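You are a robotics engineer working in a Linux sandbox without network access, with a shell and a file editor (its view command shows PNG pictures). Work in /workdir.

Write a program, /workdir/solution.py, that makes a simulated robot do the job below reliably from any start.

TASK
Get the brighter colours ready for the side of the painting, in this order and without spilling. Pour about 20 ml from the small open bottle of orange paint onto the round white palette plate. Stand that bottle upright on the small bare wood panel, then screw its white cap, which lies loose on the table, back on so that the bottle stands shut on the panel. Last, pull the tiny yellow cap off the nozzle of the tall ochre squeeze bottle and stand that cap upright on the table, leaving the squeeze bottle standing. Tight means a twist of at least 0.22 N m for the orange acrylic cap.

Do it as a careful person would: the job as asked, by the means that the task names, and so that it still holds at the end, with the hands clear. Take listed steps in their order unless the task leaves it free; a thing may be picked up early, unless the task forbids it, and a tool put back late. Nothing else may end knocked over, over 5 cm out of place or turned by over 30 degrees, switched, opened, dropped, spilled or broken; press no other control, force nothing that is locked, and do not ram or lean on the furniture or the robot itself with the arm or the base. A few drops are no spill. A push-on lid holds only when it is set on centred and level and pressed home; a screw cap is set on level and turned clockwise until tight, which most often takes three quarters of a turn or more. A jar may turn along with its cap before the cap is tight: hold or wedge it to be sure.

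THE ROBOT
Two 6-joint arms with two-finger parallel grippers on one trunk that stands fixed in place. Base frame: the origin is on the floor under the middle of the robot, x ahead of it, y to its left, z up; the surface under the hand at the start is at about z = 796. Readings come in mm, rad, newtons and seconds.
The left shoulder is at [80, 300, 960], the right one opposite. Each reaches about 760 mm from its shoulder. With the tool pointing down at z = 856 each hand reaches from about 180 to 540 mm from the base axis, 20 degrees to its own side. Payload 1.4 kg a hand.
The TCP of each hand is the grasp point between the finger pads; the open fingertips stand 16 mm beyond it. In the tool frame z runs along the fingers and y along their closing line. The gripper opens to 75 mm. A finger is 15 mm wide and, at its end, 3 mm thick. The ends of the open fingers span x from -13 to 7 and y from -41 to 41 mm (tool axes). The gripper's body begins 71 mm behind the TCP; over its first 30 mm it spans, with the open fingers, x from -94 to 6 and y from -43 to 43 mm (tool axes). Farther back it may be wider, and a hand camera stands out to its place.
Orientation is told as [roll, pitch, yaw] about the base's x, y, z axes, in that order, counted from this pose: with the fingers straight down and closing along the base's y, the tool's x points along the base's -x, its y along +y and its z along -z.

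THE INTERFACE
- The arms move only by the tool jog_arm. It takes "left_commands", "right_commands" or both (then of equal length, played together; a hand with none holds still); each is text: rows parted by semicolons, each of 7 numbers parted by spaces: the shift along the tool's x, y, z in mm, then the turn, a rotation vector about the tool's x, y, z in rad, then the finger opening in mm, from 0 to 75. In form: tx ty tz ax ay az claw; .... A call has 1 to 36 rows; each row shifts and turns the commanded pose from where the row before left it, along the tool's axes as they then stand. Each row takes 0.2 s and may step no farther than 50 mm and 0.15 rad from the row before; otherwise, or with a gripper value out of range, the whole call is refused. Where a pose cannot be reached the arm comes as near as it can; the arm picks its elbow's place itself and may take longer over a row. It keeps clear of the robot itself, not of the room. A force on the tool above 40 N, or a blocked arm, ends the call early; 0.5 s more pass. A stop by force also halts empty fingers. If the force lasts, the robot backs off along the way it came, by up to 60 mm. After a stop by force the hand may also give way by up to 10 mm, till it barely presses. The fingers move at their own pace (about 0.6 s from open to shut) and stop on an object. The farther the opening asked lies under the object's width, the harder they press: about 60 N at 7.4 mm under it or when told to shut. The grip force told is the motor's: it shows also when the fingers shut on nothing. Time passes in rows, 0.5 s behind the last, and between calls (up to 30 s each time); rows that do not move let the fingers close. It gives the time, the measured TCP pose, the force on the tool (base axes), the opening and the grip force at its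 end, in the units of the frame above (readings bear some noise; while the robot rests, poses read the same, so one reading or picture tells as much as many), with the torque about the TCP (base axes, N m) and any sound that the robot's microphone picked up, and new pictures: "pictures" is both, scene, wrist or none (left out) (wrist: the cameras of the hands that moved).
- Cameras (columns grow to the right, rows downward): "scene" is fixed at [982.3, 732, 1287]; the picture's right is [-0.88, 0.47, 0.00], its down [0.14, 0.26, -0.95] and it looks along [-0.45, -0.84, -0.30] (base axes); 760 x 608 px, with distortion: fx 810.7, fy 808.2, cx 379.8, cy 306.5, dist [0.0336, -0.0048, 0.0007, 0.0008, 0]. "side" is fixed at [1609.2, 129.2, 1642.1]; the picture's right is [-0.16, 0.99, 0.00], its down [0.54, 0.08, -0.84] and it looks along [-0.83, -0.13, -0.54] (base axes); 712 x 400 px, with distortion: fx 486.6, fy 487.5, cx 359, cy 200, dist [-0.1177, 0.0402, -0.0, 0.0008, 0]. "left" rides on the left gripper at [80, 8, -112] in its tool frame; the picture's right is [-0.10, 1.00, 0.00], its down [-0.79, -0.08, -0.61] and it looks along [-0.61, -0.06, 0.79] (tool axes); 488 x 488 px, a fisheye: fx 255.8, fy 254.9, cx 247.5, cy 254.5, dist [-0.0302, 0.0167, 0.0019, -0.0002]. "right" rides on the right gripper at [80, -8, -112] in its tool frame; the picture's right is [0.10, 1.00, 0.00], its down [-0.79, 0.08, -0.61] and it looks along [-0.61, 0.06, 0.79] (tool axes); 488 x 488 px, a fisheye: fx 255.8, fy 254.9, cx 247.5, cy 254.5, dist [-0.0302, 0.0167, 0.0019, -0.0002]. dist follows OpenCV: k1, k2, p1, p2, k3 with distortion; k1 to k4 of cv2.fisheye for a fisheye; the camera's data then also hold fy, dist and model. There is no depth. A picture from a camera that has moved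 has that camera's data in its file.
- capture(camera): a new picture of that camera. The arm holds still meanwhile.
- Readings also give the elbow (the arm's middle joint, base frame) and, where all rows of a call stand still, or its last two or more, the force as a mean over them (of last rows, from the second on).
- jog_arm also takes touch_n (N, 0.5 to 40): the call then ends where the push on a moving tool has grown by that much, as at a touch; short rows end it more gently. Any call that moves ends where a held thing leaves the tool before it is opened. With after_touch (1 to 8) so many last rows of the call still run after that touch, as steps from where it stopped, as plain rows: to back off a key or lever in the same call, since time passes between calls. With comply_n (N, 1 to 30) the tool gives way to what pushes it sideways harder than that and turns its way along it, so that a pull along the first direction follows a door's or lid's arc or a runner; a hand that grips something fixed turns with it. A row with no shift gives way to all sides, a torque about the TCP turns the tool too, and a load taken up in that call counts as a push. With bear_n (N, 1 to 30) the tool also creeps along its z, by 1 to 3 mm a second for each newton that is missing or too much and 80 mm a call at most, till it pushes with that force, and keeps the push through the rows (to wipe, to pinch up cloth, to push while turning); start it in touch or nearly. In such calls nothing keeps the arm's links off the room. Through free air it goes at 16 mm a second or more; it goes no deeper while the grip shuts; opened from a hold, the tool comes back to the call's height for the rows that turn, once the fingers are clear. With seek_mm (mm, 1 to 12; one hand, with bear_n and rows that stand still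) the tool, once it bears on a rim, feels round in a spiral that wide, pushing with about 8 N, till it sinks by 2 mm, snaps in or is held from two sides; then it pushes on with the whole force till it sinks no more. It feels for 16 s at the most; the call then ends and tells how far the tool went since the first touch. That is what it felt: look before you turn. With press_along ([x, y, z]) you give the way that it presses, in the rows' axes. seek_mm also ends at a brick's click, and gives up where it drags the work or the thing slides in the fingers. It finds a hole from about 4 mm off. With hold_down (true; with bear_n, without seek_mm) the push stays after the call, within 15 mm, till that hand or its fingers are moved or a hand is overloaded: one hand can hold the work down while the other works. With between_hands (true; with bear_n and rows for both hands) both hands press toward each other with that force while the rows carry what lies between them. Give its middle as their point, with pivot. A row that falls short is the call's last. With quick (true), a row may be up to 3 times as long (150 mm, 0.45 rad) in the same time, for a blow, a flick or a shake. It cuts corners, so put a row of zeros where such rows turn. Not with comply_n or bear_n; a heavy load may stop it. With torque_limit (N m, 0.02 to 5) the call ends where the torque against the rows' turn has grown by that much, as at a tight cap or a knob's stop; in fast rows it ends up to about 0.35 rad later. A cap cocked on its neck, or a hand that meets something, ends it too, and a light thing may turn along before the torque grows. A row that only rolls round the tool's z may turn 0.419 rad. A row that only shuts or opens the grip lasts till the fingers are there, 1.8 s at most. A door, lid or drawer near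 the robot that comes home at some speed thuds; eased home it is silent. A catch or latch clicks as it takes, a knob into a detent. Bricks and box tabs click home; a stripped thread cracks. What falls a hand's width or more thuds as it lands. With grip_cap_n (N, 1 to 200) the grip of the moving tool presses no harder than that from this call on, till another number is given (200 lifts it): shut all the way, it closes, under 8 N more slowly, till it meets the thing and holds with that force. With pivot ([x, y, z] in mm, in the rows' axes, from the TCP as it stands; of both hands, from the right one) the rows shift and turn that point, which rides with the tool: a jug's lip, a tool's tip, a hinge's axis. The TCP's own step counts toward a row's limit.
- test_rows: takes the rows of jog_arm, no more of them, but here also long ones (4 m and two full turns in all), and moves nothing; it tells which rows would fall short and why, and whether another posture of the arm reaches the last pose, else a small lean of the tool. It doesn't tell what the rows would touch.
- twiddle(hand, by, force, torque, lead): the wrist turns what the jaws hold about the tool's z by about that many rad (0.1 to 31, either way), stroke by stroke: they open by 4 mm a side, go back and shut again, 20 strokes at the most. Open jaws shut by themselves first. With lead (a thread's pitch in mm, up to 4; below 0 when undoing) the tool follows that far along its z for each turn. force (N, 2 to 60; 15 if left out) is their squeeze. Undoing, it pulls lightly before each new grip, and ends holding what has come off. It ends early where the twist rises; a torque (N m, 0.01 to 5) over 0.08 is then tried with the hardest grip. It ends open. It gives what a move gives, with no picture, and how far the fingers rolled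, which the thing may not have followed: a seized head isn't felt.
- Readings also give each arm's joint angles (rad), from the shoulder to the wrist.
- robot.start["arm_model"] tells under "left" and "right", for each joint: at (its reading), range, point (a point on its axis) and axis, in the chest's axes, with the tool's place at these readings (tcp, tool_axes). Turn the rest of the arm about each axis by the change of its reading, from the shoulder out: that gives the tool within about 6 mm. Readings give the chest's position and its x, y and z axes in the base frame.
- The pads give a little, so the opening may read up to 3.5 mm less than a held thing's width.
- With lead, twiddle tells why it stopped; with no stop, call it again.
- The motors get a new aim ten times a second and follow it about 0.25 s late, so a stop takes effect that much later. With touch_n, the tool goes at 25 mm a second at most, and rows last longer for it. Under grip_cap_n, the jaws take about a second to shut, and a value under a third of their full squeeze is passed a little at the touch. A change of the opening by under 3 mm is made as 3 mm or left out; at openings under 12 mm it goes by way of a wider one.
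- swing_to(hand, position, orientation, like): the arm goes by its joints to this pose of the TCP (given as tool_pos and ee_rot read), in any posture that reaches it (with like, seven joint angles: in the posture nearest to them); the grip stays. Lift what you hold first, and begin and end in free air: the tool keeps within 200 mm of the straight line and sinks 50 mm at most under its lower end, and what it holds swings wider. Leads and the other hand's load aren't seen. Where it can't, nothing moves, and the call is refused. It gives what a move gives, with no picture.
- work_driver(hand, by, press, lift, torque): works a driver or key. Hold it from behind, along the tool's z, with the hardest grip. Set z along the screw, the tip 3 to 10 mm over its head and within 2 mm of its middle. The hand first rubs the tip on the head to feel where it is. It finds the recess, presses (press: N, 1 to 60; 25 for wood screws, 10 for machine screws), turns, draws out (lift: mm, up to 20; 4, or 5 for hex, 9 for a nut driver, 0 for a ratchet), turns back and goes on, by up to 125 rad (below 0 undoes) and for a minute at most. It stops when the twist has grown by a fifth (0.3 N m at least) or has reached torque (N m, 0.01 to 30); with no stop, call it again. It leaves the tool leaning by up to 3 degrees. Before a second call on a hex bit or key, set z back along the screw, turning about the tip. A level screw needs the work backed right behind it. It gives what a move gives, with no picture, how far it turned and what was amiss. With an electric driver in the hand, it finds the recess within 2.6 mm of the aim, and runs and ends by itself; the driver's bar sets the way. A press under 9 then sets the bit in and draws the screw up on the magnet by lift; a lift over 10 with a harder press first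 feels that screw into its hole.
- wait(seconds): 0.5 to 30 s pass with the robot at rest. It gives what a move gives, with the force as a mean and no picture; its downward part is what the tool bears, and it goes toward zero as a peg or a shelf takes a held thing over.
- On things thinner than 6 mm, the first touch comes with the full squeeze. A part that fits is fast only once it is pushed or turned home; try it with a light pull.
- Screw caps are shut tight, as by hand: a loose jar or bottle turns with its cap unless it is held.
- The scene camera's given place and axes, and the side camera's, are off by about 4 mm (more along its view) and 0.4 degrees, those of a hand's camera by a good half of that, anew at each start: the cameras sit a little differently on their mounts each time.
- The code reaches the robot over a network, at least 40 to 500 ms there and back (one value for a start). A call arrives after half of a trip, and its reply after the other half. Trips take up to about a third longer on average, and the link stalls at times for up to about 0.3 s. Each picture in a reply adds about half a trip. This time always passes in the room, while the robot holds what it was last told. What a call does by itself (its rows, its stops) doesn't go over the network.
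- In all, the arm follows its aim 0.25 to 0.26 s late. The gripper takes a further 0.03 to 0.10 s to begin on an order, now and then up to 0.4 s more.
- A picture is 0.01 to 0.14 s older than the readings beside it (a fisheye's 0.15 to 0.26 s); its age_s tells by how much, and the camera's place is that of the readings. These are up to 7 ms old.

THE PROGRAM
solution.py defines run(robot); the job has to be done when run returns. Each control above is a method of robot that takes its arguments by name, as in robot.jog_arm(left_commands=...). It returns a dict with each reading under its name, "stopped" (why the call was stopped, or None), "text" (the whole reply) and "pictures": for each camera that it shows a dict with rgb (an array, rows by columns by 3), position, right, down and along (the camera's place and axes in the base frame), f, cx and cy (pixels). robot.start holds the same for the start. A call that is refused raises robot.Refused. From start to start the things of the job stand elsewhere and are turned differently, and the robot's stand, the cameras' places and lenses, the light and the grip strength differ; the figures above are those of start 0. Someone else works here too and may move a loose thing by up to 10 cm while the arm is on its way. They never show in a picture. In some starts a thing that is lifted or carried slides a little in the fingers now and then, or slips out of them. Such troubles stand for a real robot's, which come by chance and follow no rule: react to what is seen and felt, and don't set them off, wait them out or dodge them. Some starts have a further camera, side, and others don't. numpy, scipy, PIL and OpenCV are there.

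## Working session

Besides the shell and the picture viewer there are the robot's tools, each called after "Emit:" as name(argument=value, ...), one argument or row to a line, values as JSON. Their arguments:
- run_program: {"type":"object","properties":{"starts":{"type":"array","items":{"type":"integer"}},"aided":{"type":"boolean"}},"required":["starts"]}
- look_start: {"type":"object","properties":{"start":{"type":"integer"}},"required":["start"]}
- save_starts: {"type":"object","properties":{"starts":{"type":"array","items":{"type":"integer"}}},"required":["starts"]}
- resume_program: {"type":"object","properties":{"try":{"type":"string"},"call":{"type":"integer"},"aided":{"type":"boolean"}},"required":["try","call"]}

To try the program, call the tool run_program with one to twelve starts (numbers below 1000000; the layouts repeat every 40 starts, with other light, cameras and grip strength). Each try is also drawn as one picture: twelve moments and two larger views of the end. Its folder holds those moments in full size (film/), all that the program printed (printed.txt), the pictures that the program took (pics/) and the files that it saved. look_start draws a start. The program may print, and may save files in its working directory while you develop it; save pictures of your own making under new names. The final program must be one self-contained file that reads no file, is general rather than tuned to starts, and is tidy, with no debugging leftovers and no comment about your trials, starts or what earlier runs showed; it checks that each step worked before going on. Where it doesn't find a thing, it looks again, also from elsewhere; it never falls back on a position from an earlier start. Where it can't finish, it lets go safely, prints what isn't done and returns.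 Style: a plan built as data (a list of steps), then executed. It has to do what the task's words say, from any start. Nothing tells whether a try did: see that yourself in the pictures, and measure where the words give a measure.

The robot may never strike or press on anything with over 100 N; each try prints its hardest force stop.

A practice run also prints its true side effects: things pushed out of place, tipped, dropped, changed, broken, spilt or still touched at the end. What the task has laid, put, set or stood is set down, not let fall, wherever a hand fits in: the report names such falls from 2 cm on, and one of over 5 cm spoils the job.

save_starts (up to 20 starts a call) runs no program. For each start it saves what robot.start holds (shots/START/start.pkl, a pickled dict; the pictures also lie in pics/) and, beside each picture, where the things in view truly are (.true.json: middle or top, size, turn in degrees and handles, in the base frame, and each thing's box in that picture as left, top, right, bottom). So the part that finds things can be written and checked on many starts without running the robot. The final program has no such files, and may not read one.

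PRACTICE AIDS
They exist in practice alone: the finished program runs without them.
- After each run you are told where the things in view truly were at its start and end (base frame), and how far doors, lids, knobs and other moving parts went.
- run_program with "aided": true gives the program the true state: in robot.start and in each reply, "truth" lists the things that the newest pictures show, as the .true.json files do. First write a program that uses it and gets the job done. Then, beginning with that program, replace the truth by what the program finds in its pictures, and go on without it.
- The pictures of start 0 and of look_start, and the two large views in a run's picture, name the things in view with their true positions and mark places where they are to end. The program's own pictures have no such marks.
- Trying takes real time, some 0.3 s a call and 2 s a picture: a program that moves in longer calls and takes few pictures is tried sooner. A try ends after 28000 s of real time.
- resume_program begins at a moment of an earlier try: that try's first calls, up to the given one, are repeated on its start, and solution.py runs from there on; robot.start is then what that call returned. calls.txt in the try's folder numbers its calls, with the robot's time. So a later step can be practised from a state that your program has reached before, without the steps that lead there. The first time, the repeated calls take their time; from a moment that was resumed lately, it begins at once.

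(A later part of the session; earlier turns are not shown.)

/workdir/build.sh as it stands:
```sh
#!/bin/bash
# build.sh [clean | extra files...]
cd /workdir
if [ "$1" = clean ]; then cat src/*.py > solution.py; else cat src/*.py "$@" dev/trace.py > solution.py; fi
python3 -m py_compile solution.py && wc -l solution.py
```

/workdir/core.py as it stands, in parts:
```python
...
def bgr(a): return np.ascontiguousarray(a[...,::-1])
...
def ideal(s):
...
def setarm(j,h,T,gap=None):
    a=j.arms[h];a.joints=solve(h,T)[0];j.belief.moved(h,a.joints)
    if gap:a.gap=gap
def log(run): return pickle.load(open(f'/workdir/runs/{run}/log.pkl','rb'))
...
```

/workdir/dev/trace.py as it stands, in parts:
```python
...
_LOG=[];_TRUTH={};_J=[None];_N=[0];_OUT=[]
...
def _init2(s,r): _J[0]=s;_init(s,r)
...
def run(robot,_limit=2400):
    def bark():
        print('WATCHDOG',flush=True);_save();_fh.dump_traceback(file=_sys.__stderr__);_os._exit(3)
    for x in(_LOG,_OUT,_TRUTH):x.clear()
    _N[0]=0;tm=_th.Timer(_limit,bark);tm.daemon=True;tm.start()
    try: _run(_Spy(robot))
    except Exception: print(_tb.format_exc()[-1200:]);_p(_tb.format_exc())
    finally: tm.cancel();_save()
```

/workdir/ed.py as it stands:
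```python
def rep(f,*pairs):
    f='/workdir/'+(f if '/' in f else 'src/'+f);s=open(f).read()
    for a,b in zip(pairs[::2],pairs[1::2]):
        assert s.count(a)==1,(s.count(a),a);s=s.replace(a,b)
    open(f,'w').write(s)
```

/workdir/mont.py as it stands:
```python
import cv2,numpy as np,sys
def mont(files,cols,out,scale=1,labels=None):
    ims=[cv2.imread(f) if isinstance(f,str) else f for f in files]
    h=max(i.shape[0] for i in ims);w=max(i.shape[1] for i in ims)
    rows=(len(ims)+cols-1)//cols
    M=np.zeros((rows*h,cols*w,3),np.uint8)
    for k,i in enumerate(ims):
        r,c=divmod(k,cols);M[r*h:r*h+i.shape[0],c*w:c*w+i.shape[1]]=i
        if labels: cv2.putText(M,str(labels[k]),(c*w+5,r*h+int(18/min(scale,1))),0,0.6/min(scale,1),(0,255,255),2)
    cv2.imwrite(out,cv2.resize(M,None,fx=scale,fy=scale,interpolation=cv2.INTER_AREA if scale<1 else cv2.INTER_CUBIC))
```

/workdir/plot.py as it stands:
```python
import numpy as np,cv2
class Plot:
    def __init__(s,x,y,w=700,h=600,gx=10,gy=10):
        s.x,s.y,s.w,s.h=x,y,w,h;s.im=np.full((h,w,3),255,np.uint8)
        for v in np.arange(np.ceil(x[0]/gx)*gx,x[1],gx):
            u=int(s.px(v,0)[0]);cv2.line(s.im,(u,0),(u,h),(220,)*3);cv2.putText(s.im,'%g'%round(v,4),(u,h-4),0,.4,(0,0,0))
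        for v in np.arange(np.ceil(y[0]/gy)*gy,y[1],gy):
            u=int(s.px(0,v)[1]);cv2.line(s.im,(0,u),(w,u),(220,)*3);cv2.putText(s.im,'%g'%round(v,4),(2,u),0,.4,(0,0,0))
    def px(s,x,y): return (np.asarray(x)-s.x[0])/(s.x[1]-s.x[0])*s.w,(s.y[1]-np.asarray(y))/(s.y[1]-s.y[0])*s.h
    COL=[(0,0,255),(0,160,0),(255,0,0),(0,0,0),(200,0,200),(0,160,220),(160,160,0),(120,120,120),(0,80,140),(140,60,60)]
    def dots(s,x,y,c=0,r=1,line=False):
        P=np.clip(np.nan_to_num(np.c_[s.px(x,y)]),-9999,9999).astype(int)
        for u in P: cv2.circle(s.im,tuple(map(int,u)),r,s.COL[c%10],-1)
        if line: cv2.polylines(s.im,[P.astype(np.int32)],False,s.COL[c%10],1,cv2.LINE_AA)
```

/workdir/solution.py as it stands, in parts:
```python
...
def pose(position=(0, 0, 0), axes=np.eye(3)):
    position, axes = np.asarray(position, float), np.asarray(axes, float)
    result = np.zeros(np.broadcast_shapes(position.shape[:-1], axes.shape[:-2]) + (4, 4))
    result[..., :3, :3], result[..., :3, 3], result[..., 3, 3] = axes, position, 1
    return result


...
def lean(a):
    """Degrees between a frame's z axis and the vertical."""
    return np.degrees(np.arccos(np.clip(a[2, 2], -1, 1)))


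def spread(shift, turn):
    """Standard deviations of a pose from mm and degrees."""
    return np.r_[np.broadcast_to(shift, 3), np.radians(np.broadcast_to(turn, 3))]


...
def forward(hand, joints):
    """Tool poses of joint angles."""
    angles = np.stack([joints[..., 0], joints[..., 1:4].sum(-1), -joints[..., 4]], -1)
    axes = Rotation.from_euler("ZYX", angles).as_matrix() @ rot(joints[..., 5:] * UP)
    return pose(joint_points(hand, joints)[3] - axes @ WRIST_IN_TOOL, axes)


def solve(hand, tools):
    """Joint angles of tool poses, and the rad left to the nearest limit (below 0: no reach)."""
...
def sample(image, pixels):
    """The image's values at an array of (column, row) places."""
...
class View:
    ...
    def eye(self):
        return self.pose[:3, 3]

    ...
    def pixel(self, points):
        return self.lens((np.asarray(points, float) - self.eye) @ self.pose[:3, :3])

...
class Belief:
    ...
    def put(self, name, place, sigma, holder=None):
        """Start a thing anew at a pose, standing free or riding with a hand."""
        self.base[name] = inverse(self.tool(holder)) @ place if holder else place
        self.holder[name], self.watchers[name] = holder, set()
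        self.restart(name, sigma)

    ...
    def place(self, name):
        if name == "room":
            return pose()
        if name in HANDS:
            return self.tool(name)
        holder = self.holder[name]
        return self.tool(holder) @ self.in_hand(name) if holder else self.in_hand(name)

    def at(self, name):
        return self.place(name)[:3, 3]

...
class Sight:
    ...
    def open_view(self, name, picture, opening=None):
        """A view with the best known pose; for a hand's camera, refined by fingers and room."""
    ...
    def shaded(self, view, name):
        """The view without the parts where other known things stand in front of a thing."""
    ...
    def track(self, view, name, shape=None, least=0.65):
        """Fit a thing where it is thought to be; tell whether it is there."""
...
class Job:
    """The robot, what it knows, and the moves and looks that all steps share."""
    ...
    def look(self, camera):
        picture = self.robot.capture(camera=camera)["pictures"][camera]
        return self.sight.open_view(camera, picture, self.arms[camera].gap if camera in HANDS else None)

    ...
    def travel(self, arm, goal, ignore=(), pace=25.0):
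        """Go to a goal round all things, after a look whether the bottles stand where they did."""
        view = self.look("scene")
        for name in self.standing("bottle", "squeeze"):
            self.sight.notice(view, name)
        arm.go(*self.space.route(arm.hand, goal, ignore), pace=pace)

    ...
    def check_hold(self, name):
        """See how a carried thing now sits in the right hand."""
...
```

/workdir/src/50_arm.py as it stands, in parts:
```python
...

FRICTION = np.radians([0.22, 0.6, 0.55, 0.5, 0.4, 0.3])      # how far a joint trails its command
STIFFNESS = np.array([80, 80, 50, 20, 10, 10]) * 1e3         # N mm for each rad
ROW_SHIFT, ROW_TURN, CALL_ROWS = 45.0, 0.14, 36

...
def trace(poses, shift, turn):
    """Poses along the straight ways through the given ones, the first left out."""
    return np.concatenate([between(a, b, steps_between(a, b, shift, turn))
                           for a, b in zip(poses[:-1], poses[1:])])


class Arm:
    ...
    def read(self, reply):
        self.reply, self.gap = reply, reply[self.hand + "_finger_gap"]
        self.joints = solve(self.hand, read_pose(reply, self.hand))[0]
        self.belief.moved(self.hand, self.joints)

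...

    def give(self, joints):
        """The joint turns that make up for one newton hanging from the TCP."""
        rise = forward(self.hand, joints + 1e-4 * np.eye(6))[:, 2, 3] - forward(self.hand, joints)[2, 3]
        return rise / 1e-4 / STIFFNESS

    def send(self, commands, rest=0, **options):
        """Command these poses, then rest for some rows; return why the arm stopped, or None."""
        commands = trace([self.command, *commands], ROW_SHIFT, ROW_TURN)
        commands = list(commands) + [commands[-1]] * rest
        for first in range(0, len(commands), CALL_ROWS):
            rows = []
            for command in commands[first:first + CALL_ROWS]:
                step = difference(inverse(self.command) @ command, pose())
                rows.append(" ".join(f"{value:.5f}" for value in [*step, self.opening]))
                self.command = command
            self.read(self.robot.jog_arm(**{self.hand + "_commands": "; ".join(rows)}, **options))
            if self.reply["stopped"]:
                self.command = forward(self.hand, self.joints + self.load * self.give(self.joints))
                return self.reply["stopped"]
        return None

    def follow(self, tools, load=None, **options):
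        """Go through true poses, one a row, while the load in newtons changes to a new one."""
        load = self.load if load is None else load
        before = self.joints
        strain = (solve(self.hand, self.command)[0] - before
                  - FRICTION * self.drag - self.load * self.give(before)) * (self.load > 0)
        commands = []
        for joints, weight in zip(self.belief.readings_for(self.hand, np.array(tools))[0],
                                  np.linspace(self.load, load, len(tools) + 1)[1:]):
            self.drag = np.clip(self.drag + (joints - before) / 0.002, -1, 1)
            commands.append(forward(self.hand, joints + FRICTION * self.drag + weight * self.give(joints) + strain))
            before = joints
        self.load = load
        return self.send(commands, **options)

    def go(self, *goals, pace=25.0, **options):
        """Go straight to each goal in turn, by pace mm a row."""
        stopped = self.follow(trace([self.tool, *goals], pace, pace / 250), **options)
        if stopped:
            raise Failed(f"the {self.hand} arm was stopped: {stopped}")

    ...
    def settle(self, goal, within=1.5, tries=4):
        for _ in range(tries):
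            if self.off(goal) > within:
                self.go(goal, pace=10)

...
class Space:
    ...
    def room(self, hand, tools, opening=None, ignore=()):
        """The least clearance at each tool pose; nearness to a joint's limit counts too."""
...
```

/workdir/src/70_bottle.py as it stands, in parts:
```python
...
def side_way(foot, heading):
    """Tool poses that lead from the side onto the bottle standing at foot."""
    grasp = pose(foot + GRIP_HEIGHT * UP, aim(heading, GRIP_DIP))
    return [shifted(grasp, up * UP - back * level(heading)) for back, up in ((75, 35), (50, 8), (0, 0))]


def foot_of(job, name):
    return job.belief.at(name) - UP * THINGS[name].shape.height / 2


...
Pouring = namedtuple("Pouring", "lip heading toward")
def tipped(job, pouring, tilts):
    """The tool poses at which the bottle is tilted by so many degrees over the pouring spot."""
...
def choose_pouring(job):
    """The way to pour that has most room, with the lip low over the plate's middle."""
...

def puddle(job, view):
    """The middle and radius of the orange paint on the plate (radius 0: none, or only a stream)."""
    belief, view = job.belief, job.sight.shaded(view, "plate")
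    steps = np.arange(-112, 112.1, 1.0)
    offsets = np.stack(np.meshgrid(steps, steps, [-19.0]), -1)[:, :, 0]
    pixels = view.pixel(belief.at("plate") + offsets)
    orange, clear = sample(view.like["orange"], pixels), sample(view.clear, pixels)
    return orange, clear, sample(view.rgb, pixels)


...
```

View /workdir/v/a.png

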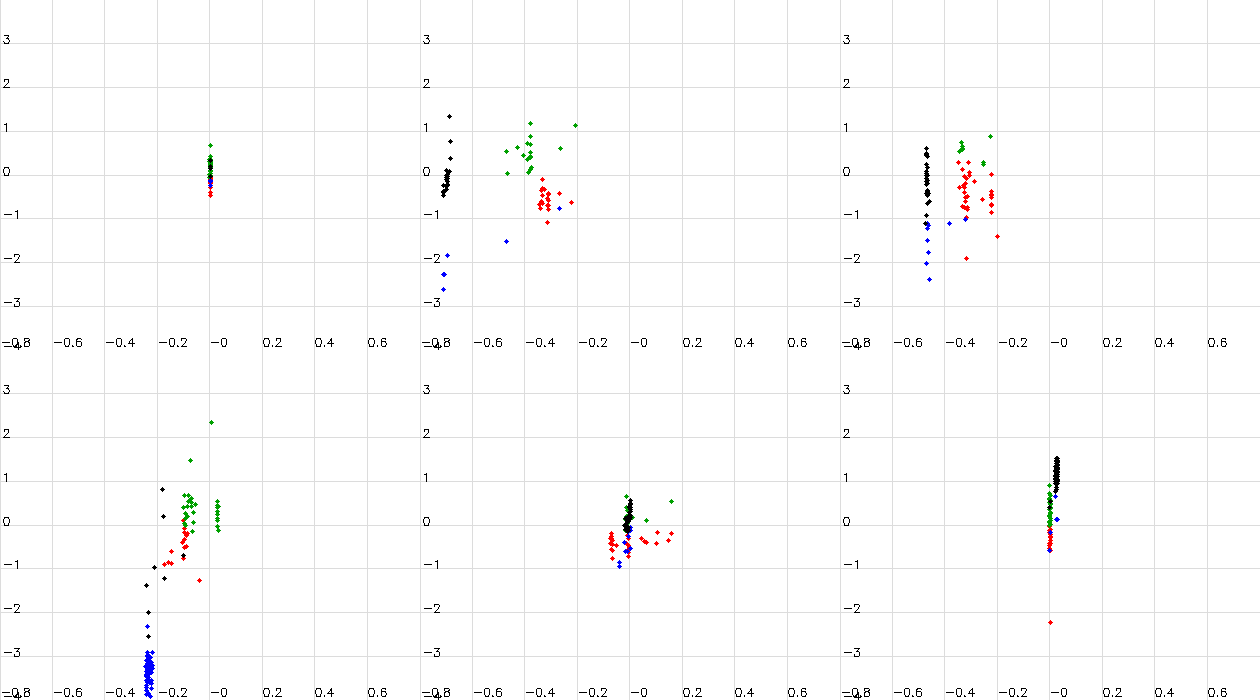

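```bash
cd /workdir && python3 - <<'E'
from ed import rep
rep('50_arm.py','''FRICTION = np.radians([0.22, 0.6, 0.55, 0.5, 0.4, 0.3])      # how far a joint trails its command
STIFFNESS = np.array([80, 80, 50, 20, 10, 10]) * 1e3         # N mm for each rad
''','''FRICTION = np.radians([0.22, 0.12, 0.1, 0.25, 0.32, 0.35])   # how far a joint trails its command,
FRICTION_GAIN = np.radians([0, 1.3, 1.6, 2.5, 0, 0]) / 1e3   # and how much more for each mm of lever
STIFFNESS = np.array([80, 80, 50, 10, 10, 10]) * 1e3         # N mm for each rad
LOAD_POINT = pose([30, 0, 8])
''','''    def give(self, joints):
        """The joint turns that make up for one newton hanging from the TCP."""
        rise = forward(self.hand, joints + 1e-4 * np.eye(6))[:, 2, 3] - forward(self.hand, joints)[2, 3]
        return rise / 1e-4 / STIFFNESS
''','''    def lead(self, joints, load):
        """By how much the joints' commands must lead them, against friction and a load."""
        heights = (forward(self.hand, joints + 1e-4 * np.eye(7, 6)) @ LOAD_POINT)[:, 2, 3]
        levers = (heights[:6] - heights[6]) / 1e-4
        return (FRICTION + FRICTION_GAIN * np.abs(levers)) * self.drag + load * levers / STIFFNESS
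''','self.joints + self.load * self.give(self.joints))','self.joints)',
'''        strain = (solve(self.hand, self.command)[0] - before
                  - FRICTION * self.drag - self.load * self.give(before)) * (self.load > 0)
''','''        strain = solve(self.hand, self.command)[0] - before - self.lead(before, self.load)
''','''            commands.append(forward(self.hand, joints + FRICTION * self.drag + weight * self.give(joints) + strain))
''','''            strain *= np.exp(-np.linalg.norm(joints - before) / 0.4)
            commands.append(forward(self.hand, joints + self.lead(joints, weight) + strain))
''')
rep('70_bottle.py','45, 1.4','45, 1.85')
s=open('src/70_bottle.py').read();s=s[:s.index('\n\ndef puddle')];open('src/70_bottle.py','w').write(s)
E
cat >> src/70_bottle.py <<'E'


def paint_area(job, view):
    """Square millimetres of orange paint on the plate."""
    job.sight.track(view, "plate")
    view, steps = job.sight.shaded(view, "plate"), np.arange(-100, 100.1, 1.0)
    offsets = np.stack(np.meshgrid(steps, steps, [-19.0]), -1)[:, :, 0]
    pixels = view.pixel(job.belief.at("plate") + offsets)
    orange = sample(view.like["orange"] * view.clear, pixels) * (np.hypot(*offsets.T[:2]) < 90)
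    _LOG.append(("puddle", view.name, lean(job.belief.place("bottle")), job.right.reply["time"], orange, sample(view.clear, pixels), sample(view.rgb, pixels), view.eye - job.belief.at("plate")))
    return orange.sum()


def pour(job, millilitres):
    arm, pouring = job.right, choose_pouring(job)
    job.travel(arm, tipped(job, pouring, [0])[0], pace=15)
    job.check_hold("bottle")
    arm.go(*tipped(job, pouring, range(0, 51, 10)), pace=15)
    job.check_hold("bottle")
    arm.settle(tipped(job, pouring, [50])[0], 3)
    tilt, seen, out = 50, 0, []
    for _ in range(60):
        tilt += 1 if seen else 2
        arm.follow(tipped(job, pouring, [tilt]), pictures="wrist")
        view = job.sight.open_view("right", arm.reply["pictures"]["right"], arm.gap)
        area = paint_area(job, view)
        out.append((round(lean(job.belief.place("bottle")), 1), arm.reply["time"], round(area)))
        seen += area > 100
        if area > 3000 or tilt > 105:
            break
    print(*[tuple(map(float, o)) for o in out[-9:]])
    arm.go(*tipped(job, pouring, [tilt - 6, tilt - 15]), pace=15)
    after = [paint_area(job, job.look("right"))]
    job.robot.wait(seconds=5)
    after.append(paint_area(job, job.look("right")))
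    arm.go(*tipped(job, pouring, [45, 30, 15, 0]), pace=15)
    after.append(paint_area(job, job.look("right")))
    print(np.round(after))
E
cat > dev/dump.py <<'E'


def dump(job):
    arm = job.right
    pouring = Pouring(np.array([560.0, -40, 900]), 35, -55)
    job.travel(arm, tipped(job, pouring, [0])[0], pace=15)
    print("scene", [round(paint_area(job, job.look(c))) for c in job.fixed])
    arm.go(*tipped(job, pouring, range(0, 116, 5)), pace=15)
    job.robot.wait(seconds=30)
    print("tilt", lean(job.belief.place("bottle")))
PLAN = PLAN + [("dump", dump, {})]
E
cat > resume.py <<'E'
"resume.py RUN title-prefix [extra files]: build a solution that resumes from a logged step"
import sys,pickle,base64,zlib,subprocess
run,title=sys.argv[1:3]
L=pickle.load(open(f'/workdir/runs/{run}/log.pkl','rb'))
e=[e for e in L if e[0]=='state' and e[1].startswith(title)][0]
subprocess.run(['./build.sh',*sys.argv[3:]],cwd='/workdir')
open('/workdir/solution.py','a').write(f'''
import base64 as _b64, zlib as _zl
_STATE=_pk.loads(_zl.decompress(_b64.b64decode({base64.b64encode(zlib.compress(e[3]))!r})))
_BASE[0]={e[2]}
def _init3(s,r):
    r.start.setdefault('pictures',{{}});_init2(s,r);st,arms,sure=_STATE
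    for a,v in st.items():
        if a=='belief': vars(s.belief).update(v)
        else: setattr(s,a,v)
    for h,d in arms.items(): vars(s.arms[h]).update(d)
    s.sight.sure=set(sure)
Job.__init__=_init3
_k=[i for i,p in enumerate(PLAN) if p[0].startswith({title!r})]
PLAN=PLAN[_k[0]:] if _k else PLAN[-1:]
''')
print('resume',run,'call',e[2])
E
python3 - <<'E'
from ed import rep
rep('dev/trace.py','_N=[0];','_N=[0];_BASE=[0];','    _N[0]=0;tm','    _N[0]=_BASE[0];tm')
E
./build.sh dev/dump.py; python3 - <<'E'
from core import *
for s in (1,6,12):
    j=ideal(s);f=foot_of(j,'bottle');T=side_way(f,20)[-1];setarm(j,'right',T,47);j.belief.put('bottle',j.belief.place('bottle'),spread(1,1),'right')
    print(j.space.room('right',tipped(j,Pouring(np.array([560.0, -40, 900]), 35, -55),[0,45,90,115])))
E
```

```text
1375 solution.py
[ 46.24  57.49  37.3  -12.  ]
[ 46.24  57.49  37.3  -12.  ]
[ 46.24  57.49  37.3  -12.  ]
```

```bash
cd /workdir && python3 - <<'E'
from core import *
j=ideal(1);f=foot_of(j,'bottle');T=side_way(f,20)[-1];setarm(j,'right',T,47);j.belief.put('bottle',j.belief.place('bottle'),spread(1,1),'right')
for h in (20,35,50):
  for t in (-110,-90,-70,-60):
    print(h,t,j.space.room('right',tipped(j,Pouring(np.array([560.0, -20, 900]), h, h+t),[0,45,90,115,120])))
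E
```

```text
20 -110 [  46.24   37.15  -91.88 -133.49 -138.2 ]
20 -90 [ 46.24  57.49  37.3    8.77 -25.74]
20 -70 [46.24 57.49 55.14 45.08  1.65]
20 -60 [46.24 57.49 65.1  50.71 44.17]
35 -110 [  46.24   37.15  -94.81 -133.26 -136.97]
35 -90 [ 46.24  57.49  37.3   -9.38 -47.04]
35 -70 [46.24 57.49 55.14 42.54 38.83]
35 -60 [46.24 57.49 63.55 35.34 31.02]
50 -110 [  46.24   37.15  -95.01 -133.15 -136.53]
50 -90 [ 46.24  57.49  37.3  -34.09 -75.68]
50 -70 [46.24 57.49 42.73 24.41 21.79]
50 -60 [  46.24   57.49   50.66 -233.14 -283.53]
```

```bash
cd /workdir && sed -i 's/\[560.0, -40, 900\]), 35, -55)/[560.0, -20, 900]), 25, -40)/; s/range(0, 116, 5)/range(0, 121, 5)/' dev/dump.py && ./build.sh dev/dump.py
```

```text
1375 solution.py
```

Emit:
run_program(
  starts=[1,6,12,19],
  aided=true,
)

```text
start 1: the program ran to its end; ended at 119 s after 60 calls; force stops 0; side effects: orange acrylic tipped; spilled 107 ml or g; orange acrylic is still touched; something was spilt; picture: runs/010_start1/film.png
truly, at the start (base frame, mm): orange acrylic bottle middle [470.0, -20.0, 871.0], turned -90.0 degrees; palette plate middle [750.0, -152.0, 816.0], turned -90.0 degrees; bare wood panel middle [465.0, -189.0, 804.0], turned -162.0 degrees; yellow paint squeeze bottle middle [605.0, -262.0, 903.0], turned -90.0 degrees; orange acrylic cap middle [450.0, -310.0, 808.0], turned -90.0 degrees; green flat brush middle [402.0, 407.0, 810.0], turned 28.0 degrees; nozzle cap middle [605.0, -262.0, 1005.0], turned -90.0 degrees; taped painting middle [620.0, 208.0, 802.0], turned -92.0 degrees; paper towel roll middle [641.0, -363.0, 939.0], turned -90.0 degrees; roll's loose sheet middle [639.0, -398.0, 940.0], its own corners [[682.0, -357.0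, 801.0], [586.0, -388.0, 800.0], [577.0, -379.0, 1076.0], [676.0, -346.0, 1078.0]], 7% lying open; black pencil middle [555.0, 538.0, 804.0], turned 4.0 degrees; red tube plug middle [496.0, 596.0, 810.0], turned 12.0 degrees; clear brush guard middle [567.0, 582.0, 806.0], turned 13.0 degrees; gesso jar lid middle [438.0, 638.0, 829.0], turned -90.0 degrees; gesso jar middle [438.0, 638.0, 816.0], turned -90.0 degrees; brown pointed brush middle [573.0, 614.0, 808.0], turned -168.0 degrees
truly, at the end (base frame, mm): orange acrylic bottle middle [523.0, 13.0, 953.0], turned -128.0 degrees; palette plate middle [750.0, -152.0, 816.0], turned -90.0 degrees; bare wood panel middle [465.0, -189.0, 804.0], turned -162.0 degrees; yellow paint squeeze bottle middle [605.0, -262.0, 903.0], turned -90.0 degrees; green flat brush middle [402.0, 407.0, 810.0], turned 28.0 degrees; taped painting middle [620.0, 208.0, 802.0], turned -92.0 degrees; nozzle cap middle [605.0, -262.0, 1005.0], turned -90.0 degrees; black pencil middle [555.0, 538.0, 804.0], turned 4.0 degrees; red tube plug middle [496.0, 596.0, 810.0], turned 12.0 degrees; clear brush guard middle [567.0, 582.0, 806.0], turned 13.0 degrees; gesso jar lid middle [438.0, 638.0, 829.0], turned -90.0 degrees; gesso jar middle [438.0, 638.0, 816.0], turned -90.0 degrees; brown pointed brush middle [573.0, 614.0, 808.0], turned -168.0 degrees; clear brush tube middle [571.0, 613.0, 810.0], turned 12.0 degrees; paper towel roll middle [641.0, -363.0, 939.0], turned -90.0 degrees; pink eraser middle [525.0, 654.0, 806.0], turned -76.0 degrees
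truly, parts that move: pail's wire loop turns from 0 (shut) to 85 (open) degrees: -0 at the start, -0 to -0 on the way, -0 at the end; teal spray bottle trigger turns from 0 (shut) to 18 (open) degrees: -0 at the start, -0 to -0 on the way, -0 at the end
(72.5, 51.4, 0.0) (73.5, 52.4, 0.0) (76.5, 53.4, 0.0) (77.8, 54.3, 0.0) (79.8, 55.2, 0.0) (81.9, 56.2, 368.0) (82.7, 57.2, 1371.0) (85.2, 58.2, 2321.0) (84.2, 59.1, 3126.0)
[4589. 4567. 3474.]
scene [4053, 1955]
tilt 119.28423355902405
All done.

start 6: the program ran to its end; ended at 146 s after 60 calls; force stops 0; side effects: orange acrylic tipped; spilled 110 ml or g; orange acrylic is still touched; something was spilt; picture: runs/010_start6/film.png
truly, at the start (base frame, mm): orange acrylic bottle middle [335.0, -144.0, 871.0], turned -24.0 degrees; palette plate middle [750.0, -252.0, 816.0], turned -90.0 degrees; bare wood panel middle [426.0, -292.0, 804.0], turned -90.0 degrees; yellow paint squeeze bottle middle [570.0, -361.0, 903.0], turned -74.0 degrees; green flat brush middle [402.0, 307.0, 810.0], turned 28.0 degrees; orange acrylic cap middle [450.0, -410.0, 808.0], turned -90.0 degrees; nozzle cap middle [570.0, -361.0, 1005.0], turned -74.0 degrees; black pencil middle [555.0, 438.0, 804.0], turned 4.0 degrees; red tube plug middle [496.0, 496.0, 810.0], turned 12.0 degrees; gesso jar lid middle [438.0, 538.0, 829.0], turned -90.0 degrees; gesso jar middle [438.0, 538.0, 816.0], turned -90.0 degrees; clear brush guard middle [567.0, 482.0, 806.0], turned 13.0 degrees; brown pointed brush middle [573.0, 514.0, 808.0], turned -168.0 degrees; clear brush tube middle [571.0, 513.0, 810.0], turned 12.0 degrees; pink eraser middle [525.0, 554.0, 806.0], turned -76.0 degrees; paper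 towel roll middle [641.0, -463.0, 939.0], turned -90.0 degrees
truly, at the end (base frame, mm): orange acrylic bottle middle [518.0, 12.0, 954.0], turned -168.0 degrees; palette plate middle [750.0, -252.0, 816.0], turned -90.0 degrees; bare wood panel middle [426.0, -292.0, 804.0], turned -90.0 degrees; yellow paint squeeze bottle middle [570.0, -361.0, 903.0], turned -74.0 degrees; green flat brush middle [402.0, 307.0, 810.0], turned 28.0 degrees; taped painting middle [620.0, 108.0, 802.0], turned -92.0 degrees; black pencil middle [555.0, 438.0, 804.0], turned 4.0 degrees; red tube plug middle [496.0, 496.0, 810.0], turned 12.0 degrees; gesso jar lid middle [438.0, 538.0, 829.0], turned -90.0 degrees; gesso jar middle [438.0, 538.0, 816.0], turned -90.0 degrees; clear brush guard middle [567.0, 482.0, 806.0], turned 13.0 degrees; brown pointed brush middle [573.0, 514.0, 808.0], turned -168.0 degrees; clear brush tube middle [571.0, 513.0, 810.0], turned 12.0 degrees; pink eraser middle [525.0, 554.0, 806.0], turned -76.0 degrees; nozzle cap middle [570.0, -361.0, 1005.0], turned -74.0 degrees; white study panel middle [485.0, 710.0, 804.0], turned -87.0 degrees
truly, parts that move: pail's wire loop turns from 0 (shut) to 85 (open) degrees: -0 at the start, -0 to -0 on the way, -0 at the end
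(69.9, 68.4, 0.0) (72.3, 69.8, 0.0) (73.8, 71.3, 0.0) (76.4, 72.7, 0.0) (77.7, 74.1, 87.0) (79.9, 75.6, 446.0) (81.3, 77.0, 1726.0) (82.3, 78.4, 2711.0) (83.2, 79.9, 3975.0)
[5295. 5379. 1944.]
scene [4909, 4794]
tilt 119.26854184088512
All done.

start 12: the program ran to its end; ended at 129 s after 64 calls; force stops 0; side effects: orange acrylic tipped; spilled 102 ml or g; orange acrylic is still touched; something was spilt; picture: runs/010_start12/film.png
truly, at the start (base frame, mm): orange acrylic bottle middle [520.0, -20.0, 871.0], turned -90.0 degrees; palette plate middle [800.0, -152.0, 816.0], turned -90.0 degrees; bare wood panel middle [480.0, -185.0, 804.0], turned 169.0 degrees; yellow paint squeeze bottle middle [634.0, -222.0, 903.0], turned -175.0 degrees; orange acrylic cap middle [500.0, -310.0, 808.0], turned -90.0 degrees; green flat brush middle [452.0, 407.0, 810.0], turned 28.0 degrees; nozzle cap middle [634.0, -222.0, 1005.0], turned -175.0 degrees; taped painting middle [670.0, 208.0, 802.0], turned -92.0 degrees; paper towel roll middle [691.0, -363.0, 939.0], turned -90.0 degrees; roll's loose sheet middle [689.0, -398.0, 940.0], its own corners [[732.0, -357.0, 801.0], [636.0, -388.0, 800.0], [627.0, -379.0, 1076.0], [726.0, -346.0, 1078.0]], 7% lying open; black pencil middle [605.0, 538.0, 804.0], turned 4.0 degrees; red tube plug middle [546.0, 596.0, 810.0], turned 12.0 degrees; gesso jar lid middle [488.0, 638.0, 829.0], turned -90.0 degrees; gesso jar middle [488.0, 638.0, 816.0], turned -90.0 degrees; clear brush guard middle [617.0, 582.0, 806.0], turned 13.0 degrees; brown pointed brush middle [623.0, 614.0, 808.0], turned -168.0 degrees
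truly, at the end (base frame, mm): orange acrylic bottle middle [528.0, 13.0, 962.0], turned -142.0 degrees; palette plate middle [800.0, -152.0, 816.0], turned -90.0 degrees; bare wood panel middle [480.0, -185.0, 804.0], turned 169.0 degrees; yellow paint squeeze bottle middle [634.0, -222.0, 903.0], turned -175.0 degrees; green flat brush middle [452.0, 407.0, 810.0], turned 28.0 degrees; nozzle cap middle [634.0, -222.0, 1005.0], turned -175.0 degrees; taped painting middle [670.0, 208.0, 802.0], turned -92.0 degrees; black pencil middle [605.0, 538.0, 804.0], turned 4.0 degrees; red tube plug middle [546.0, 596.0, 810.0], turned 12.0 degrees; orange acrylic cap middle [500.0, -310.0, 808.0], turned -90.0 degrees; gesso jar lid middle [488.0, 638.0, 829.0], turned -90.0 degrees; gesso jar middle [488.0, 638.0, 816.0], turned -90.0 degrees; clear brush guard middle [617.0, 582.0, 806.0], turned 13.0 degrees; brown pointed brush middle [623.0, 614.0, 808.0], turned -168.0 degrees; clear brush tube middle [621.0, 613.0, 810.0], turned 12.0 degrees; paper towel roll middle [691.0, -363.0, 939.0], turned -90.0 degrees
truly, parts that move: pail's wire loop turns from 0 (shut) to 85 (open) degrees: -0 at the start, -0 to -0 on the way, -0 at the end
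(71.9, 58.3, 0.0) (74.2, 59.4, 0.0) (75.9, 60.4, 0.0) (78.1, 61.5, 0.0) (79.7, 62.6, 0.0) (80.8, 64.3, 1071.0) (81.1, 65.3, 1225.0) (84.1, 66.6, 2117.0) (85.8, 67.7, 3168.0)
[4322. 4537.  743.]
scene [3997, 3956]
tilt 118.11880618559991
All done.

start 19: the program ran to its end; ended at 143 s after 67 calls; force stops 0; side effects: orange acrylic tipped; spilled 96 ml or g; orange acrylic is still touched; something was spilt; picture: runs/010_start19/film.png
truly, at the start (base frame, mm): orange acrylic bottle middle [413.0, 2.0, 871.0], turned 176.0 degrees; palette plate middle [800.0, -152.0, 816.0], turned -90.0 degrees; bare wood panel middle [504.0, -188.0, 804.0], turned 99.0 degrees; yellow paint squeeze bottle middle [655.0, -262.0, 903.0], turned -90.0 degrees; orange acrylic cap middle [500.0, -310.0, 808.0], turned -90.0 degrees; green flat brush middle [452.0, 407.0, 810.0], turned 28.0 degrees; nozzle cap middle [655.0, -262.0, 1005.0], turned -90.0 degrees; taped painting middle [670.0, 208.0, 802.0], turned -92.0 degrees; paper towel roll middle [691.0, -363.0, 939.0], turned -90.0 degrees; roll's loose sheet middle [689.0, -398.0, 940.0], its own corners [[732.0, -357.0, 801.0], [636.0, -388.0, 800.0], [627.0, -379.0, 1076.0], [726.0, -346.0, 1078.0]], 7% lying open; black pencil middle [605.0, 538.0, 804.0], turned 4.0 degrees; red tube plug middle [546.0, 596.0, 810.0], turned 12.0 degrees; gesso jar lid middle [488.0, 638.0, 829.0], turned -90.0 degrees; gesso jar middle [488.0, 638.0, 816.0], turned -90.0 degrees; clear brush guard middle [617.0, 582.0, 806.0], turned 13.0 degrees; brown pointed brush middle [623.0, 614.0, 808.0], turned -168.0 degrees
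truly, at the end (base frame, mm): orange acrylic bottle middle [528.0, 14.0, 953.0], turned -22.0 degrees; palette plate middle [800.0, -152.0, 816.0], turned -90.0 degrees; bare wood panel middle [504.0, -188.0, 804.0], turned 99.0 degrees; yellow paint squeeze bottle middle [655.0, -262.0, 903.0], turned -90.0 degrees; green flat brush middle [452.0, 407.0, 810.0], turned 28.0 degrees; taped painting middle [670.0, 208.0, 802.0], turned -92.0 degrees; nozzle cap middle [655.0, -262.0, 1005.0], turned -90.0 degrees; black pencil middle [605.0, 538.0, 804.0], turned 4.0 degrees; red tube plug middle [546.0, 596.0, 810.0], turned 12.0 degrees; orange acrylic cap middle [500.0, -310.0, 808.0], turned -90.0 degrees; gesso jar lid middle [488.0, 638.0, 829.0], turned -90.0 degrees; gesso jar middle [488.0, 638.0, 816.0], turned -90.0 degrees; clear brush guard middle [617.0, 582.0, 806.0], turned 13.0 degrees; brown pointed brush middle [623.0, 614.0, 808.0], turned -168.0 degrees; clear brush tube middle [621.0, 613.0, 810.0], turned 12.0 degrees; paper towel roll middle [691.0, -363.0, 939.0], turned -90.0 degrees
truly, parts that move: pail's wire loop turns from 0 (shut) to 85 (open) degrees: -0 at the start, -0 to -0 on the way, -0 at the end; teal spray bottle trigger turns from 0 (shut) to 18 (open) degrees: -0 at the start, -0 to -0 on the way, -0 at the end
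(71.8, 69.2, 0.0) (74.1, 70.4, 0.0) (75.7, 71.8, 0.0) (77.8, 73.0, 0.0) (80.3, 74.3, 0.0) (82.1, 75.6, 333.0) (83.0, 76.9, 1559.0) (84.4, 78.3, 2649.0) (85.4, 79.6, 3462.0)
[4760. 4708. 3127.]
scene [4155, 4318]
tilt 119.73412425311659
All done.
```

```bash
cd /workdir && (cat dev/dump.py; echo 'PLAN = [p for p in PLAN if not p[0].startswith("pour")]') > dev/dumpall.py && ./build.sh dev/dumpall.py; cat > t9.py <<'E'
from core import *
ims=[]
for run in sys.argv[1:]:
    P=[e for e in log(run) if e[0]=='puddle']
    for i in (-10,-9,-8,-7,-6,-4,-2,-1):
        _,n,tilt,t,o,c,rgb,eye=P[i];im=bgr(rgb).copy();im[c<.5]//=2
        cs,_=cv2.findContours((o>.5).astype(np.uint8),cv2.RETR_LIST,cv2.CHAIN_APPROX_NONE);cv2.drawContours(im,cs,-1,(0,255,0),1);cv2.putText(im,'%s %.0f %d'%(n,tilt,o.sum()),(3,12),0,.45,(0,255,255));ims.append(im)
    print(P[-6][-1])
mont(ims,8,'v/a.png')
E
python3 t9.py 010_start1 010_start6 010_start12 010_start19
```

```text
1376 solution.py
[-75.74 143.8   72.08]
[-94.08 136.07  99.35]
[-127.71  163.17   98.38]
[-127.14  115.35   87.47]
```

View /workdir/v/a.png

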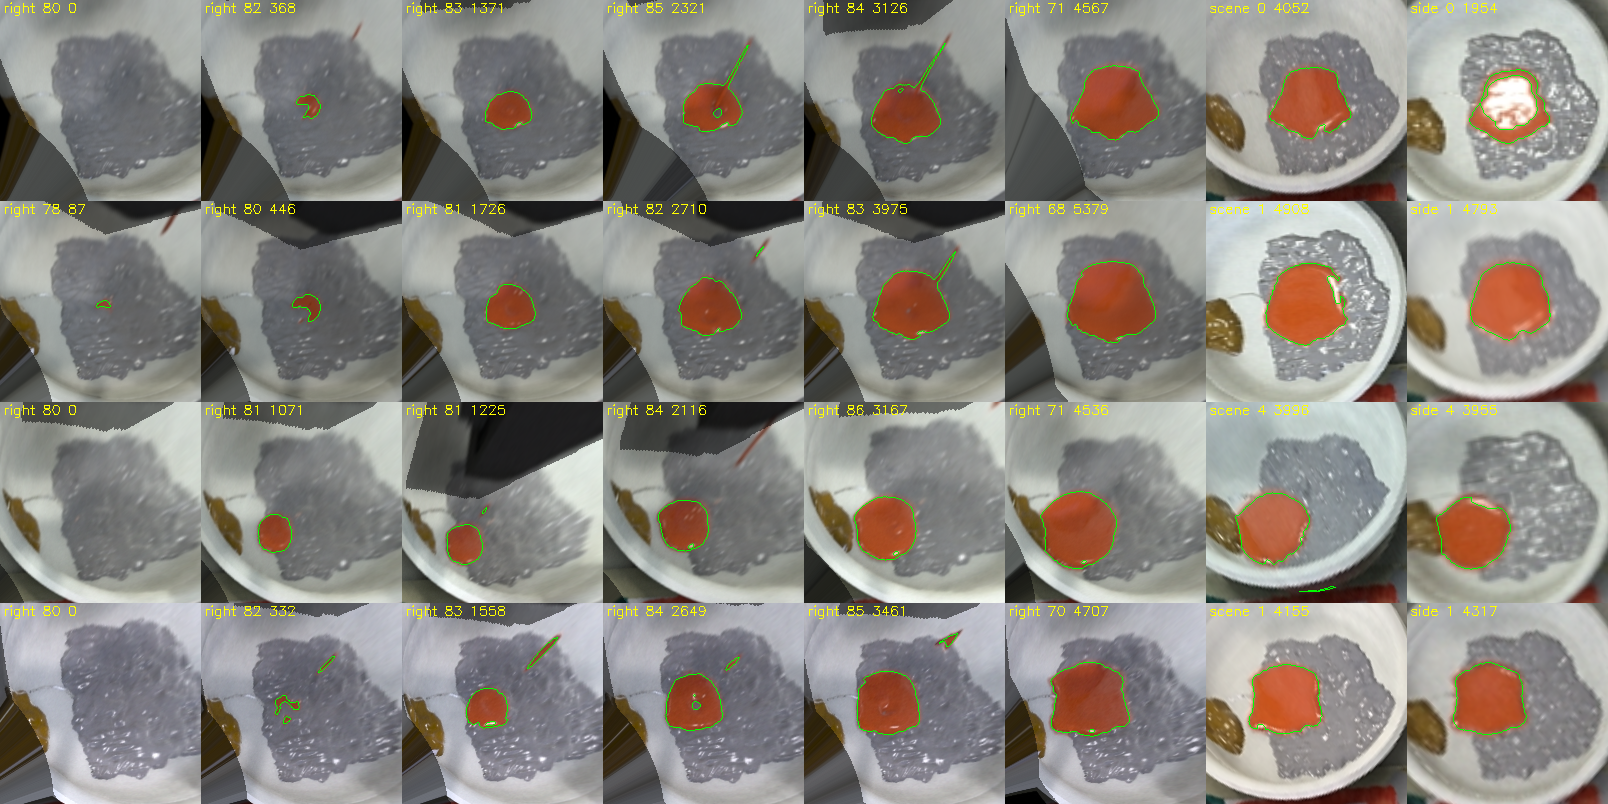

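Emit:
run_program(
  starts=[1,6,12,19],
  aided=true,
)

```text
start 1: the program ran to its end; ended at 73 s after 28 calls; force stops 0; side effects: orange acrylic tipped; spilled 124 ml or g; orange acrylic is still touched; something was spilt; picture: runs/011_start1/film.png
truly, at the start (base frame, mm): orange acrylic bottle middle [470.0, -20.0, 871.0], turned -90.0 degrees; palette plate middle [750.0, -152.0, 816.0], turned -90.0 degrees; bare wood panel middle [465.0, -189.0, 804.0], turned -162.0 degrees; yellow paint squeeze bottle middle [605.0, -262.0, 903.0], turned -90.0 degrees; orange acrylic cap middle [450.0, -310.0, 808.0], turned -90.0 degrees; green flat brush middle [402.0, 407.0, 810.0], turned 28.0 degrees; nozzle cap middle [605.0, -262.0, 1005.0], turned -90.0 degrees; taped painting middle [620.0, 208.0, 802.0], turned -92.0 degrees; paper towel roll middle [641.0, -363.0, 939.0], turned -90.0 degrees; roll's loose sheet middle [639.0, -398.0, 940.0], its own corners [[682.0, -357.0, 801.0], [586.0, -388.0, 800.0], [577.0, -379.0, 1076.0], [676.0, -346.0, 1078.0]], 7% lying open; black pencil middle [555.0, 538.0, 804.0], turned 4.0 degrees; red tube plug middle [496.0, 596.0, 810.0], turned 12.0 degrees; clear brush guard middle [567.0, 582.0, 806.0], turned 13.0 degrees; gesso jar lid middle [438.0, 638.0, 829.0], turned -90.0 degrees; gesso jar middle [438.0, 638.0, 816.0], turned -90.0 degrees; brown pointed brush middle [573.0, 614.0, 808.0], turned -168.0 degrees
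truly, at the end (base frame, mm): orange acrylic bottle middle [525.0, 11.0, 950.0], turned -129.0 degrees; palette plate middle [750.0, -152.0, 816.0], turned -90.0 degrees; bare wood panel middle [465.0, -189.0, 804.0], turned -162.0 degrees; yellow paint squeeze bottle middle [605.0, -262.0, 903.0], turned -90.0 degrees; green flat brush middle [402.0, 407.0, 810.0], turned 28.0 degrees; taped painting middle [620.0, 208.0, 802.0], turned -92.0 degrees; nozzle cap middle [605.0, -262.0, 1005.0], turned -90.0 degrees; black pencil middle [555.0, 538.0, 804.0], turned 4.0 degrees; red tube plug middle [496.0, 596.0, 810.0], turned 12.0 degrees; clear brush guard middle [567.0, 582.0, 806.0], turned 13.0 degrees; gesso jar lid middle [438.0, 638.0, 829.0], turned -90.0 degrees; gesso jar middle [438.0, 638.0, 816.0], turned -90.0 degrees; brown pointed brush middle [573.0, 614.0, 808.0], turned -168.0 degrees; clear brush tube middle [571.0, 613.0, 810.0], turned 12.0 degrees; paper towel roll middle [641.0, -363.0, 939.0], turned -90.0 degrees; pink eraser middle [525.0, 654.0, 806.0], turned -76.0 degrees
scene [0, 0]
tilt 119.22383298952104
All done.

start 6: the program ran to its end; ended at 88 s after 28 calls; force stops 0; side effects: orange acrylic tipped; spilled 132 ml or g; orange acrylic is still touched; something was spilt; picture: runs/011_start6/film.png
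truly, at the start (base frame, mm): orange acrylic bottle middle [335.0, -144.0, 871.0], turned -24.0 degrees; palette plate middle [750.0, -252.0, 816.0], turned -90.0 degrees; bare wood panel middle [426.0, -292.0, 804.0], turned -90.0 degrees; yellow paint squeeze bottle middle [570.0, -361.0, 903.0], turned -74.0 degrees; green flat brush middle [402.0, 307.0, 810.0], turned 28.0 degrees; orange acrylic cap middle [450.0, -410.0, 808.0], turned -90.0 degrees; nozzle cap middle [570.0, -361.0, 1005.0], turned -74.0 degrees; black pencil middle [555.0, 438.0, 804.0], turned 4.0 degrees; red tube plug middle [496.0, 496.0, 810.0], turned 12.0 degrees; gesso jar lid middle [438.0, 538.0, 829.0], turned -90.0 degrees; gesso jar middle [438.0, 538.0, 816.0], turned -90.0 degrees; clear brush guard middle [567.0, 482.0, 806.0], turned 13.0 degrees; brown pointed brush middle [573.0, 514.0, 808.0], turned -168.0 degrees; clear brush tube middle [571.0, 513.0, 810.0], turned 12.0 degrees; pink eraser middle [525.0, 554.0, 806.0], turned -76.0 degrees; paper towel roll middle [641.0, -463.0, 939.0], turned -90.0 degrees
truly, at the end (base frame, mm): orange acrylic bottle middle [520.0, 12.0, 951.0], turned -167.0 degrees; palette plate middle [750.0, -252.0, 816.0], turned -90.0 degrees; bare wood panel middle [426.0, -292.0, 804.0], turned -90.0 degrees; yellow paint squeeze bottle middle [570.0, -361.0, 903.0], turned -74.0 degrees; green flat brush middle [402.0, 307.0, 810.0], turned 28.0 degrees; taped painting middle [620.0, 108.0, 802.0], turned -92.0 degrees; black pencil middle [555.0, 438.0, 804.0], turned 4.0 degrees; red tube plug middle [496.0, 496.0, 810.0], turned 12.0 degrees; gesso jar lid middle [438.0, 538.0, 829.0], turned -90.0 degrees; gesso jar middle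 [438.0, 538.0, 816.0], turned -90.0 degrees; clear brush guard middle [567.0, 482.0, 806.0], turned 13.0 degrees; brown pointed brush middle [573.0, 514.0, 808.0], turned -168.0 degrees; clear brush tube middle [571.0, 513.0, 810.0], turned 12.0 degrees; pink eraser middle [525.0, 554.0, 806.0], turned -76.0 degrees; nozzle cap middle [570.0, -361.0, 1005.0], turned -74.0 degrees; white study panel middle [485.0, 710.0, 804.0], turned -87.0 degrees
scene [0, 0]
tilt 119.6406949652526
All done.

start 12: the program ran to its end; ended at 78 s after 30 calls; force stops 0; side effects: orange acrylic tipped; spilled 120 ml or g; orange acrylic is still touched; something was spilt; picture: runs/011_start12/film.png
truly, at the start (base frame, mm): orange acrylic bottle middle [520.0, -20.0, 871.0], turned -90.0 degrees; palette plate middle [800.0, -152.0, 816.0], turned -90.0 degrees; bare wood panel middle [480.0, -185.0, 804.0], turned 169.0 degrees; yellow paint squeeze bottle middle [634.0, -222.0, 903.0], turned -175.0 degrees; orange acrylic cap middle [500.0, -310.0, 808.0], turned -90.0 degrees; green flat brush middle [452.0, 407.0, 810.0], turned 28.0 degrees; nozzle cap middle [634.0, -222.0, 1005.0], turned -175.0 degrees; taped painting middle [670.0, 208.0, 802.0], turned -92.0 degrees; paper towel roll middle [691.0, -363.0, 939.0], turned -90.0 degrees; roll's loose sheet middle [689.0, -398.0, 940.0], its own corners [[732.0, -357.0, 801.0], [636.0, -388.0, 800.0], [627.0, -379.0, 1076.0], [726.0, -346.0, 1078.0]], 7% lying open; black pencil middle [605.0, 538.0, 804.0], turned 4.0 degrees; red tube plug middle [546.0, 596.0, 810.0], turned 12.0 degrees; gesso jar lid middle [488.0, 638.0, 829.0], turned -90.0 degrees; gesso jar middle [488.0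, 638.0, 816.0], turned -90.0 degrees; clear brush guard middle [617.0, 582.0, 806.0], turned 13.0 degrees; brown pointed brush middle [623.0, 614.0, 808.0], turned -168.0 degrees
truly, at the end (base frame, mm): orange acrylic bottle middle [532.0, 12.0, 950.0], turned -136.0 degrees; palette plate middle [800.0, -152.0, 816.0], turned -90.0 degrees; bare wood panel middle [480.0, -185.0, 804.0], turned 169.0 degrees; yellow paint squeeze bottle middle [634.0, -222.0, 903.0], turned -175.0 degrees; green flat brush middle [452.0, 407.0, 810.0], turned 28.0 degrees; nozzle cap middle [634.0, -222.0, 1005.0], turned -175.0 degrees; taped painting middle [670.0, 208.0, 802.0], turned -92.0 degrees; black pencil middle [605.0, 538.0, 804.0], turned 4.0 degrees; red tube plug middle [546.0, 596.0, 810.0], turned 12.0 degrees; orange acrylic cap middle [500.0, -310.0, 808.0], turned -90.0 degrees; gesso jar lid middle [488.0, 638.0, 829.0], turned -90.0 degrees; gesso jar middle [488.0, 638.0, 816.0], turned -90.0 degrees; clear brush guard middle [617.0, 582.0, 806.0], turned 13.0 degrees; brown pointed brush middle [623.0, 614.0, 808.0], turned -168.0 degrees; clear brush tube middle [621.0, 613.0, 810.0], turned 12.0 degrees; paper towel roll middle [691.0, -363.0, 939.0], turned -90.0 degrees
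scene [83, 0]
tilt 119.55818793137605
All done.

start 19: the program ran to its end; ended at 85 s after 31 calls; force stops 0; side effects: orange acrylic tipped; spilled 114 ml or g; orange acrylic is still touched; something was spilt; picture: runs/011_start19/film.png
truly, at the start (base frame, mm): orange acrylic bottle middle [413.0, 2.0, 871.0], turned 176.0 degrees; palette plate middle [800.0, -152.0, 816.0], turned -90.0 degrees; bare wood panel middle [504.0, -188.0, 804.0], turned 99.0 degrees; yellow paint squeeze bottle middle [655.0, -262.0, 903.0], turned -90.0 degrees; orange acrylic cap middle [500.0, -310.0, 808.0], turned -90.0 degrees; green flat brush middle [452.0, 407.0, 810.0], turned 28.0 degrees; nozzle cap middle [655.0, -262.0, 1005.0], turned -90.0 degrees; taped painting middle [670.0, 208.0, 802.0], turned -92.0 degrees; paper towel roll middle [691.0, -363.0, 939.0], turned -90.0 degrees; roll's loose sheet middle [689.0, -398.0, 940.0], its own corners [[732.0, -357.0, 801.0], [636.0, -388.0, 800.0], [627.0, -379.0, 1076.0], [726.0, -346.0, 1078.0]], 7% lying open; black pencil middle [605.0, 538.0, 804.0], turned 4.0 degrees; red tube plug middle [546.0, 596.0, 810.0], turned 12.0 degrees; gesso jar lid middle [488.0, 638.0, 829.0], turned -90.0 degrees; gesso jar middle [488.0, 638.0, 816.0], turned -90.0 degrees; clear brush guard middle [617.0, 582.0, 806.0], turned 13.0 degrees; brown pointed brush middle [623.0, 614.0, 808.0], turned -168.0 degrees
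truly, at the end (base frame, mm): orange acrylic bottle middle [528.0, 12.0, 950.0], turned -6.0 degrees; palette plate middle [800.0, -152.0, 816.0], turned -90.0 degrees; bare wood panel middle [504.0, -188.0, 804.0], turned 99.0 degrees; yellow paint squeeze bottle middle [655.0, -262.0, 903.0], turned -90.0 degrees; green flat brush middle [452.0, 407.0, 810.0], turned 28.0 degrees; taped painting middle [670.0, 208.0, 802.0], turned -92.0 degrees; nozzle cap middle [655.0, -262.0, 1005.0], turned -90.0 degrees; black pencil middle [605.0, 538.0, 804.0], turned 4.0 degrees; red tube plug middle [546.0, 596.0, 810.0], turned 12.0 degrees; orange acrylic cap middle [500.0, -310.0, 808.0], turned -90.0 degrees; gesso jar lid middle [488.0, 638.0, 829.0], turned -90.0 degrees; gesso jar middle [488.0, 638.0, 816.0], turned -90.0 degrees; clear brush guard middle [617.0, 582.0, 806.0], turned 13.0 degrees; brown pointed brush middle [623.0, 614.0, 808.0], turned -168.0 degrees; clear brush tube middle [621.0, 613.0, 810.0], turned 12.0 degrees; paper towel roll middle [691.0, -363.0, 939.0], turned -90.0 degrees
scene [0, 0]
tilt 119.72112741022099
All done.
```

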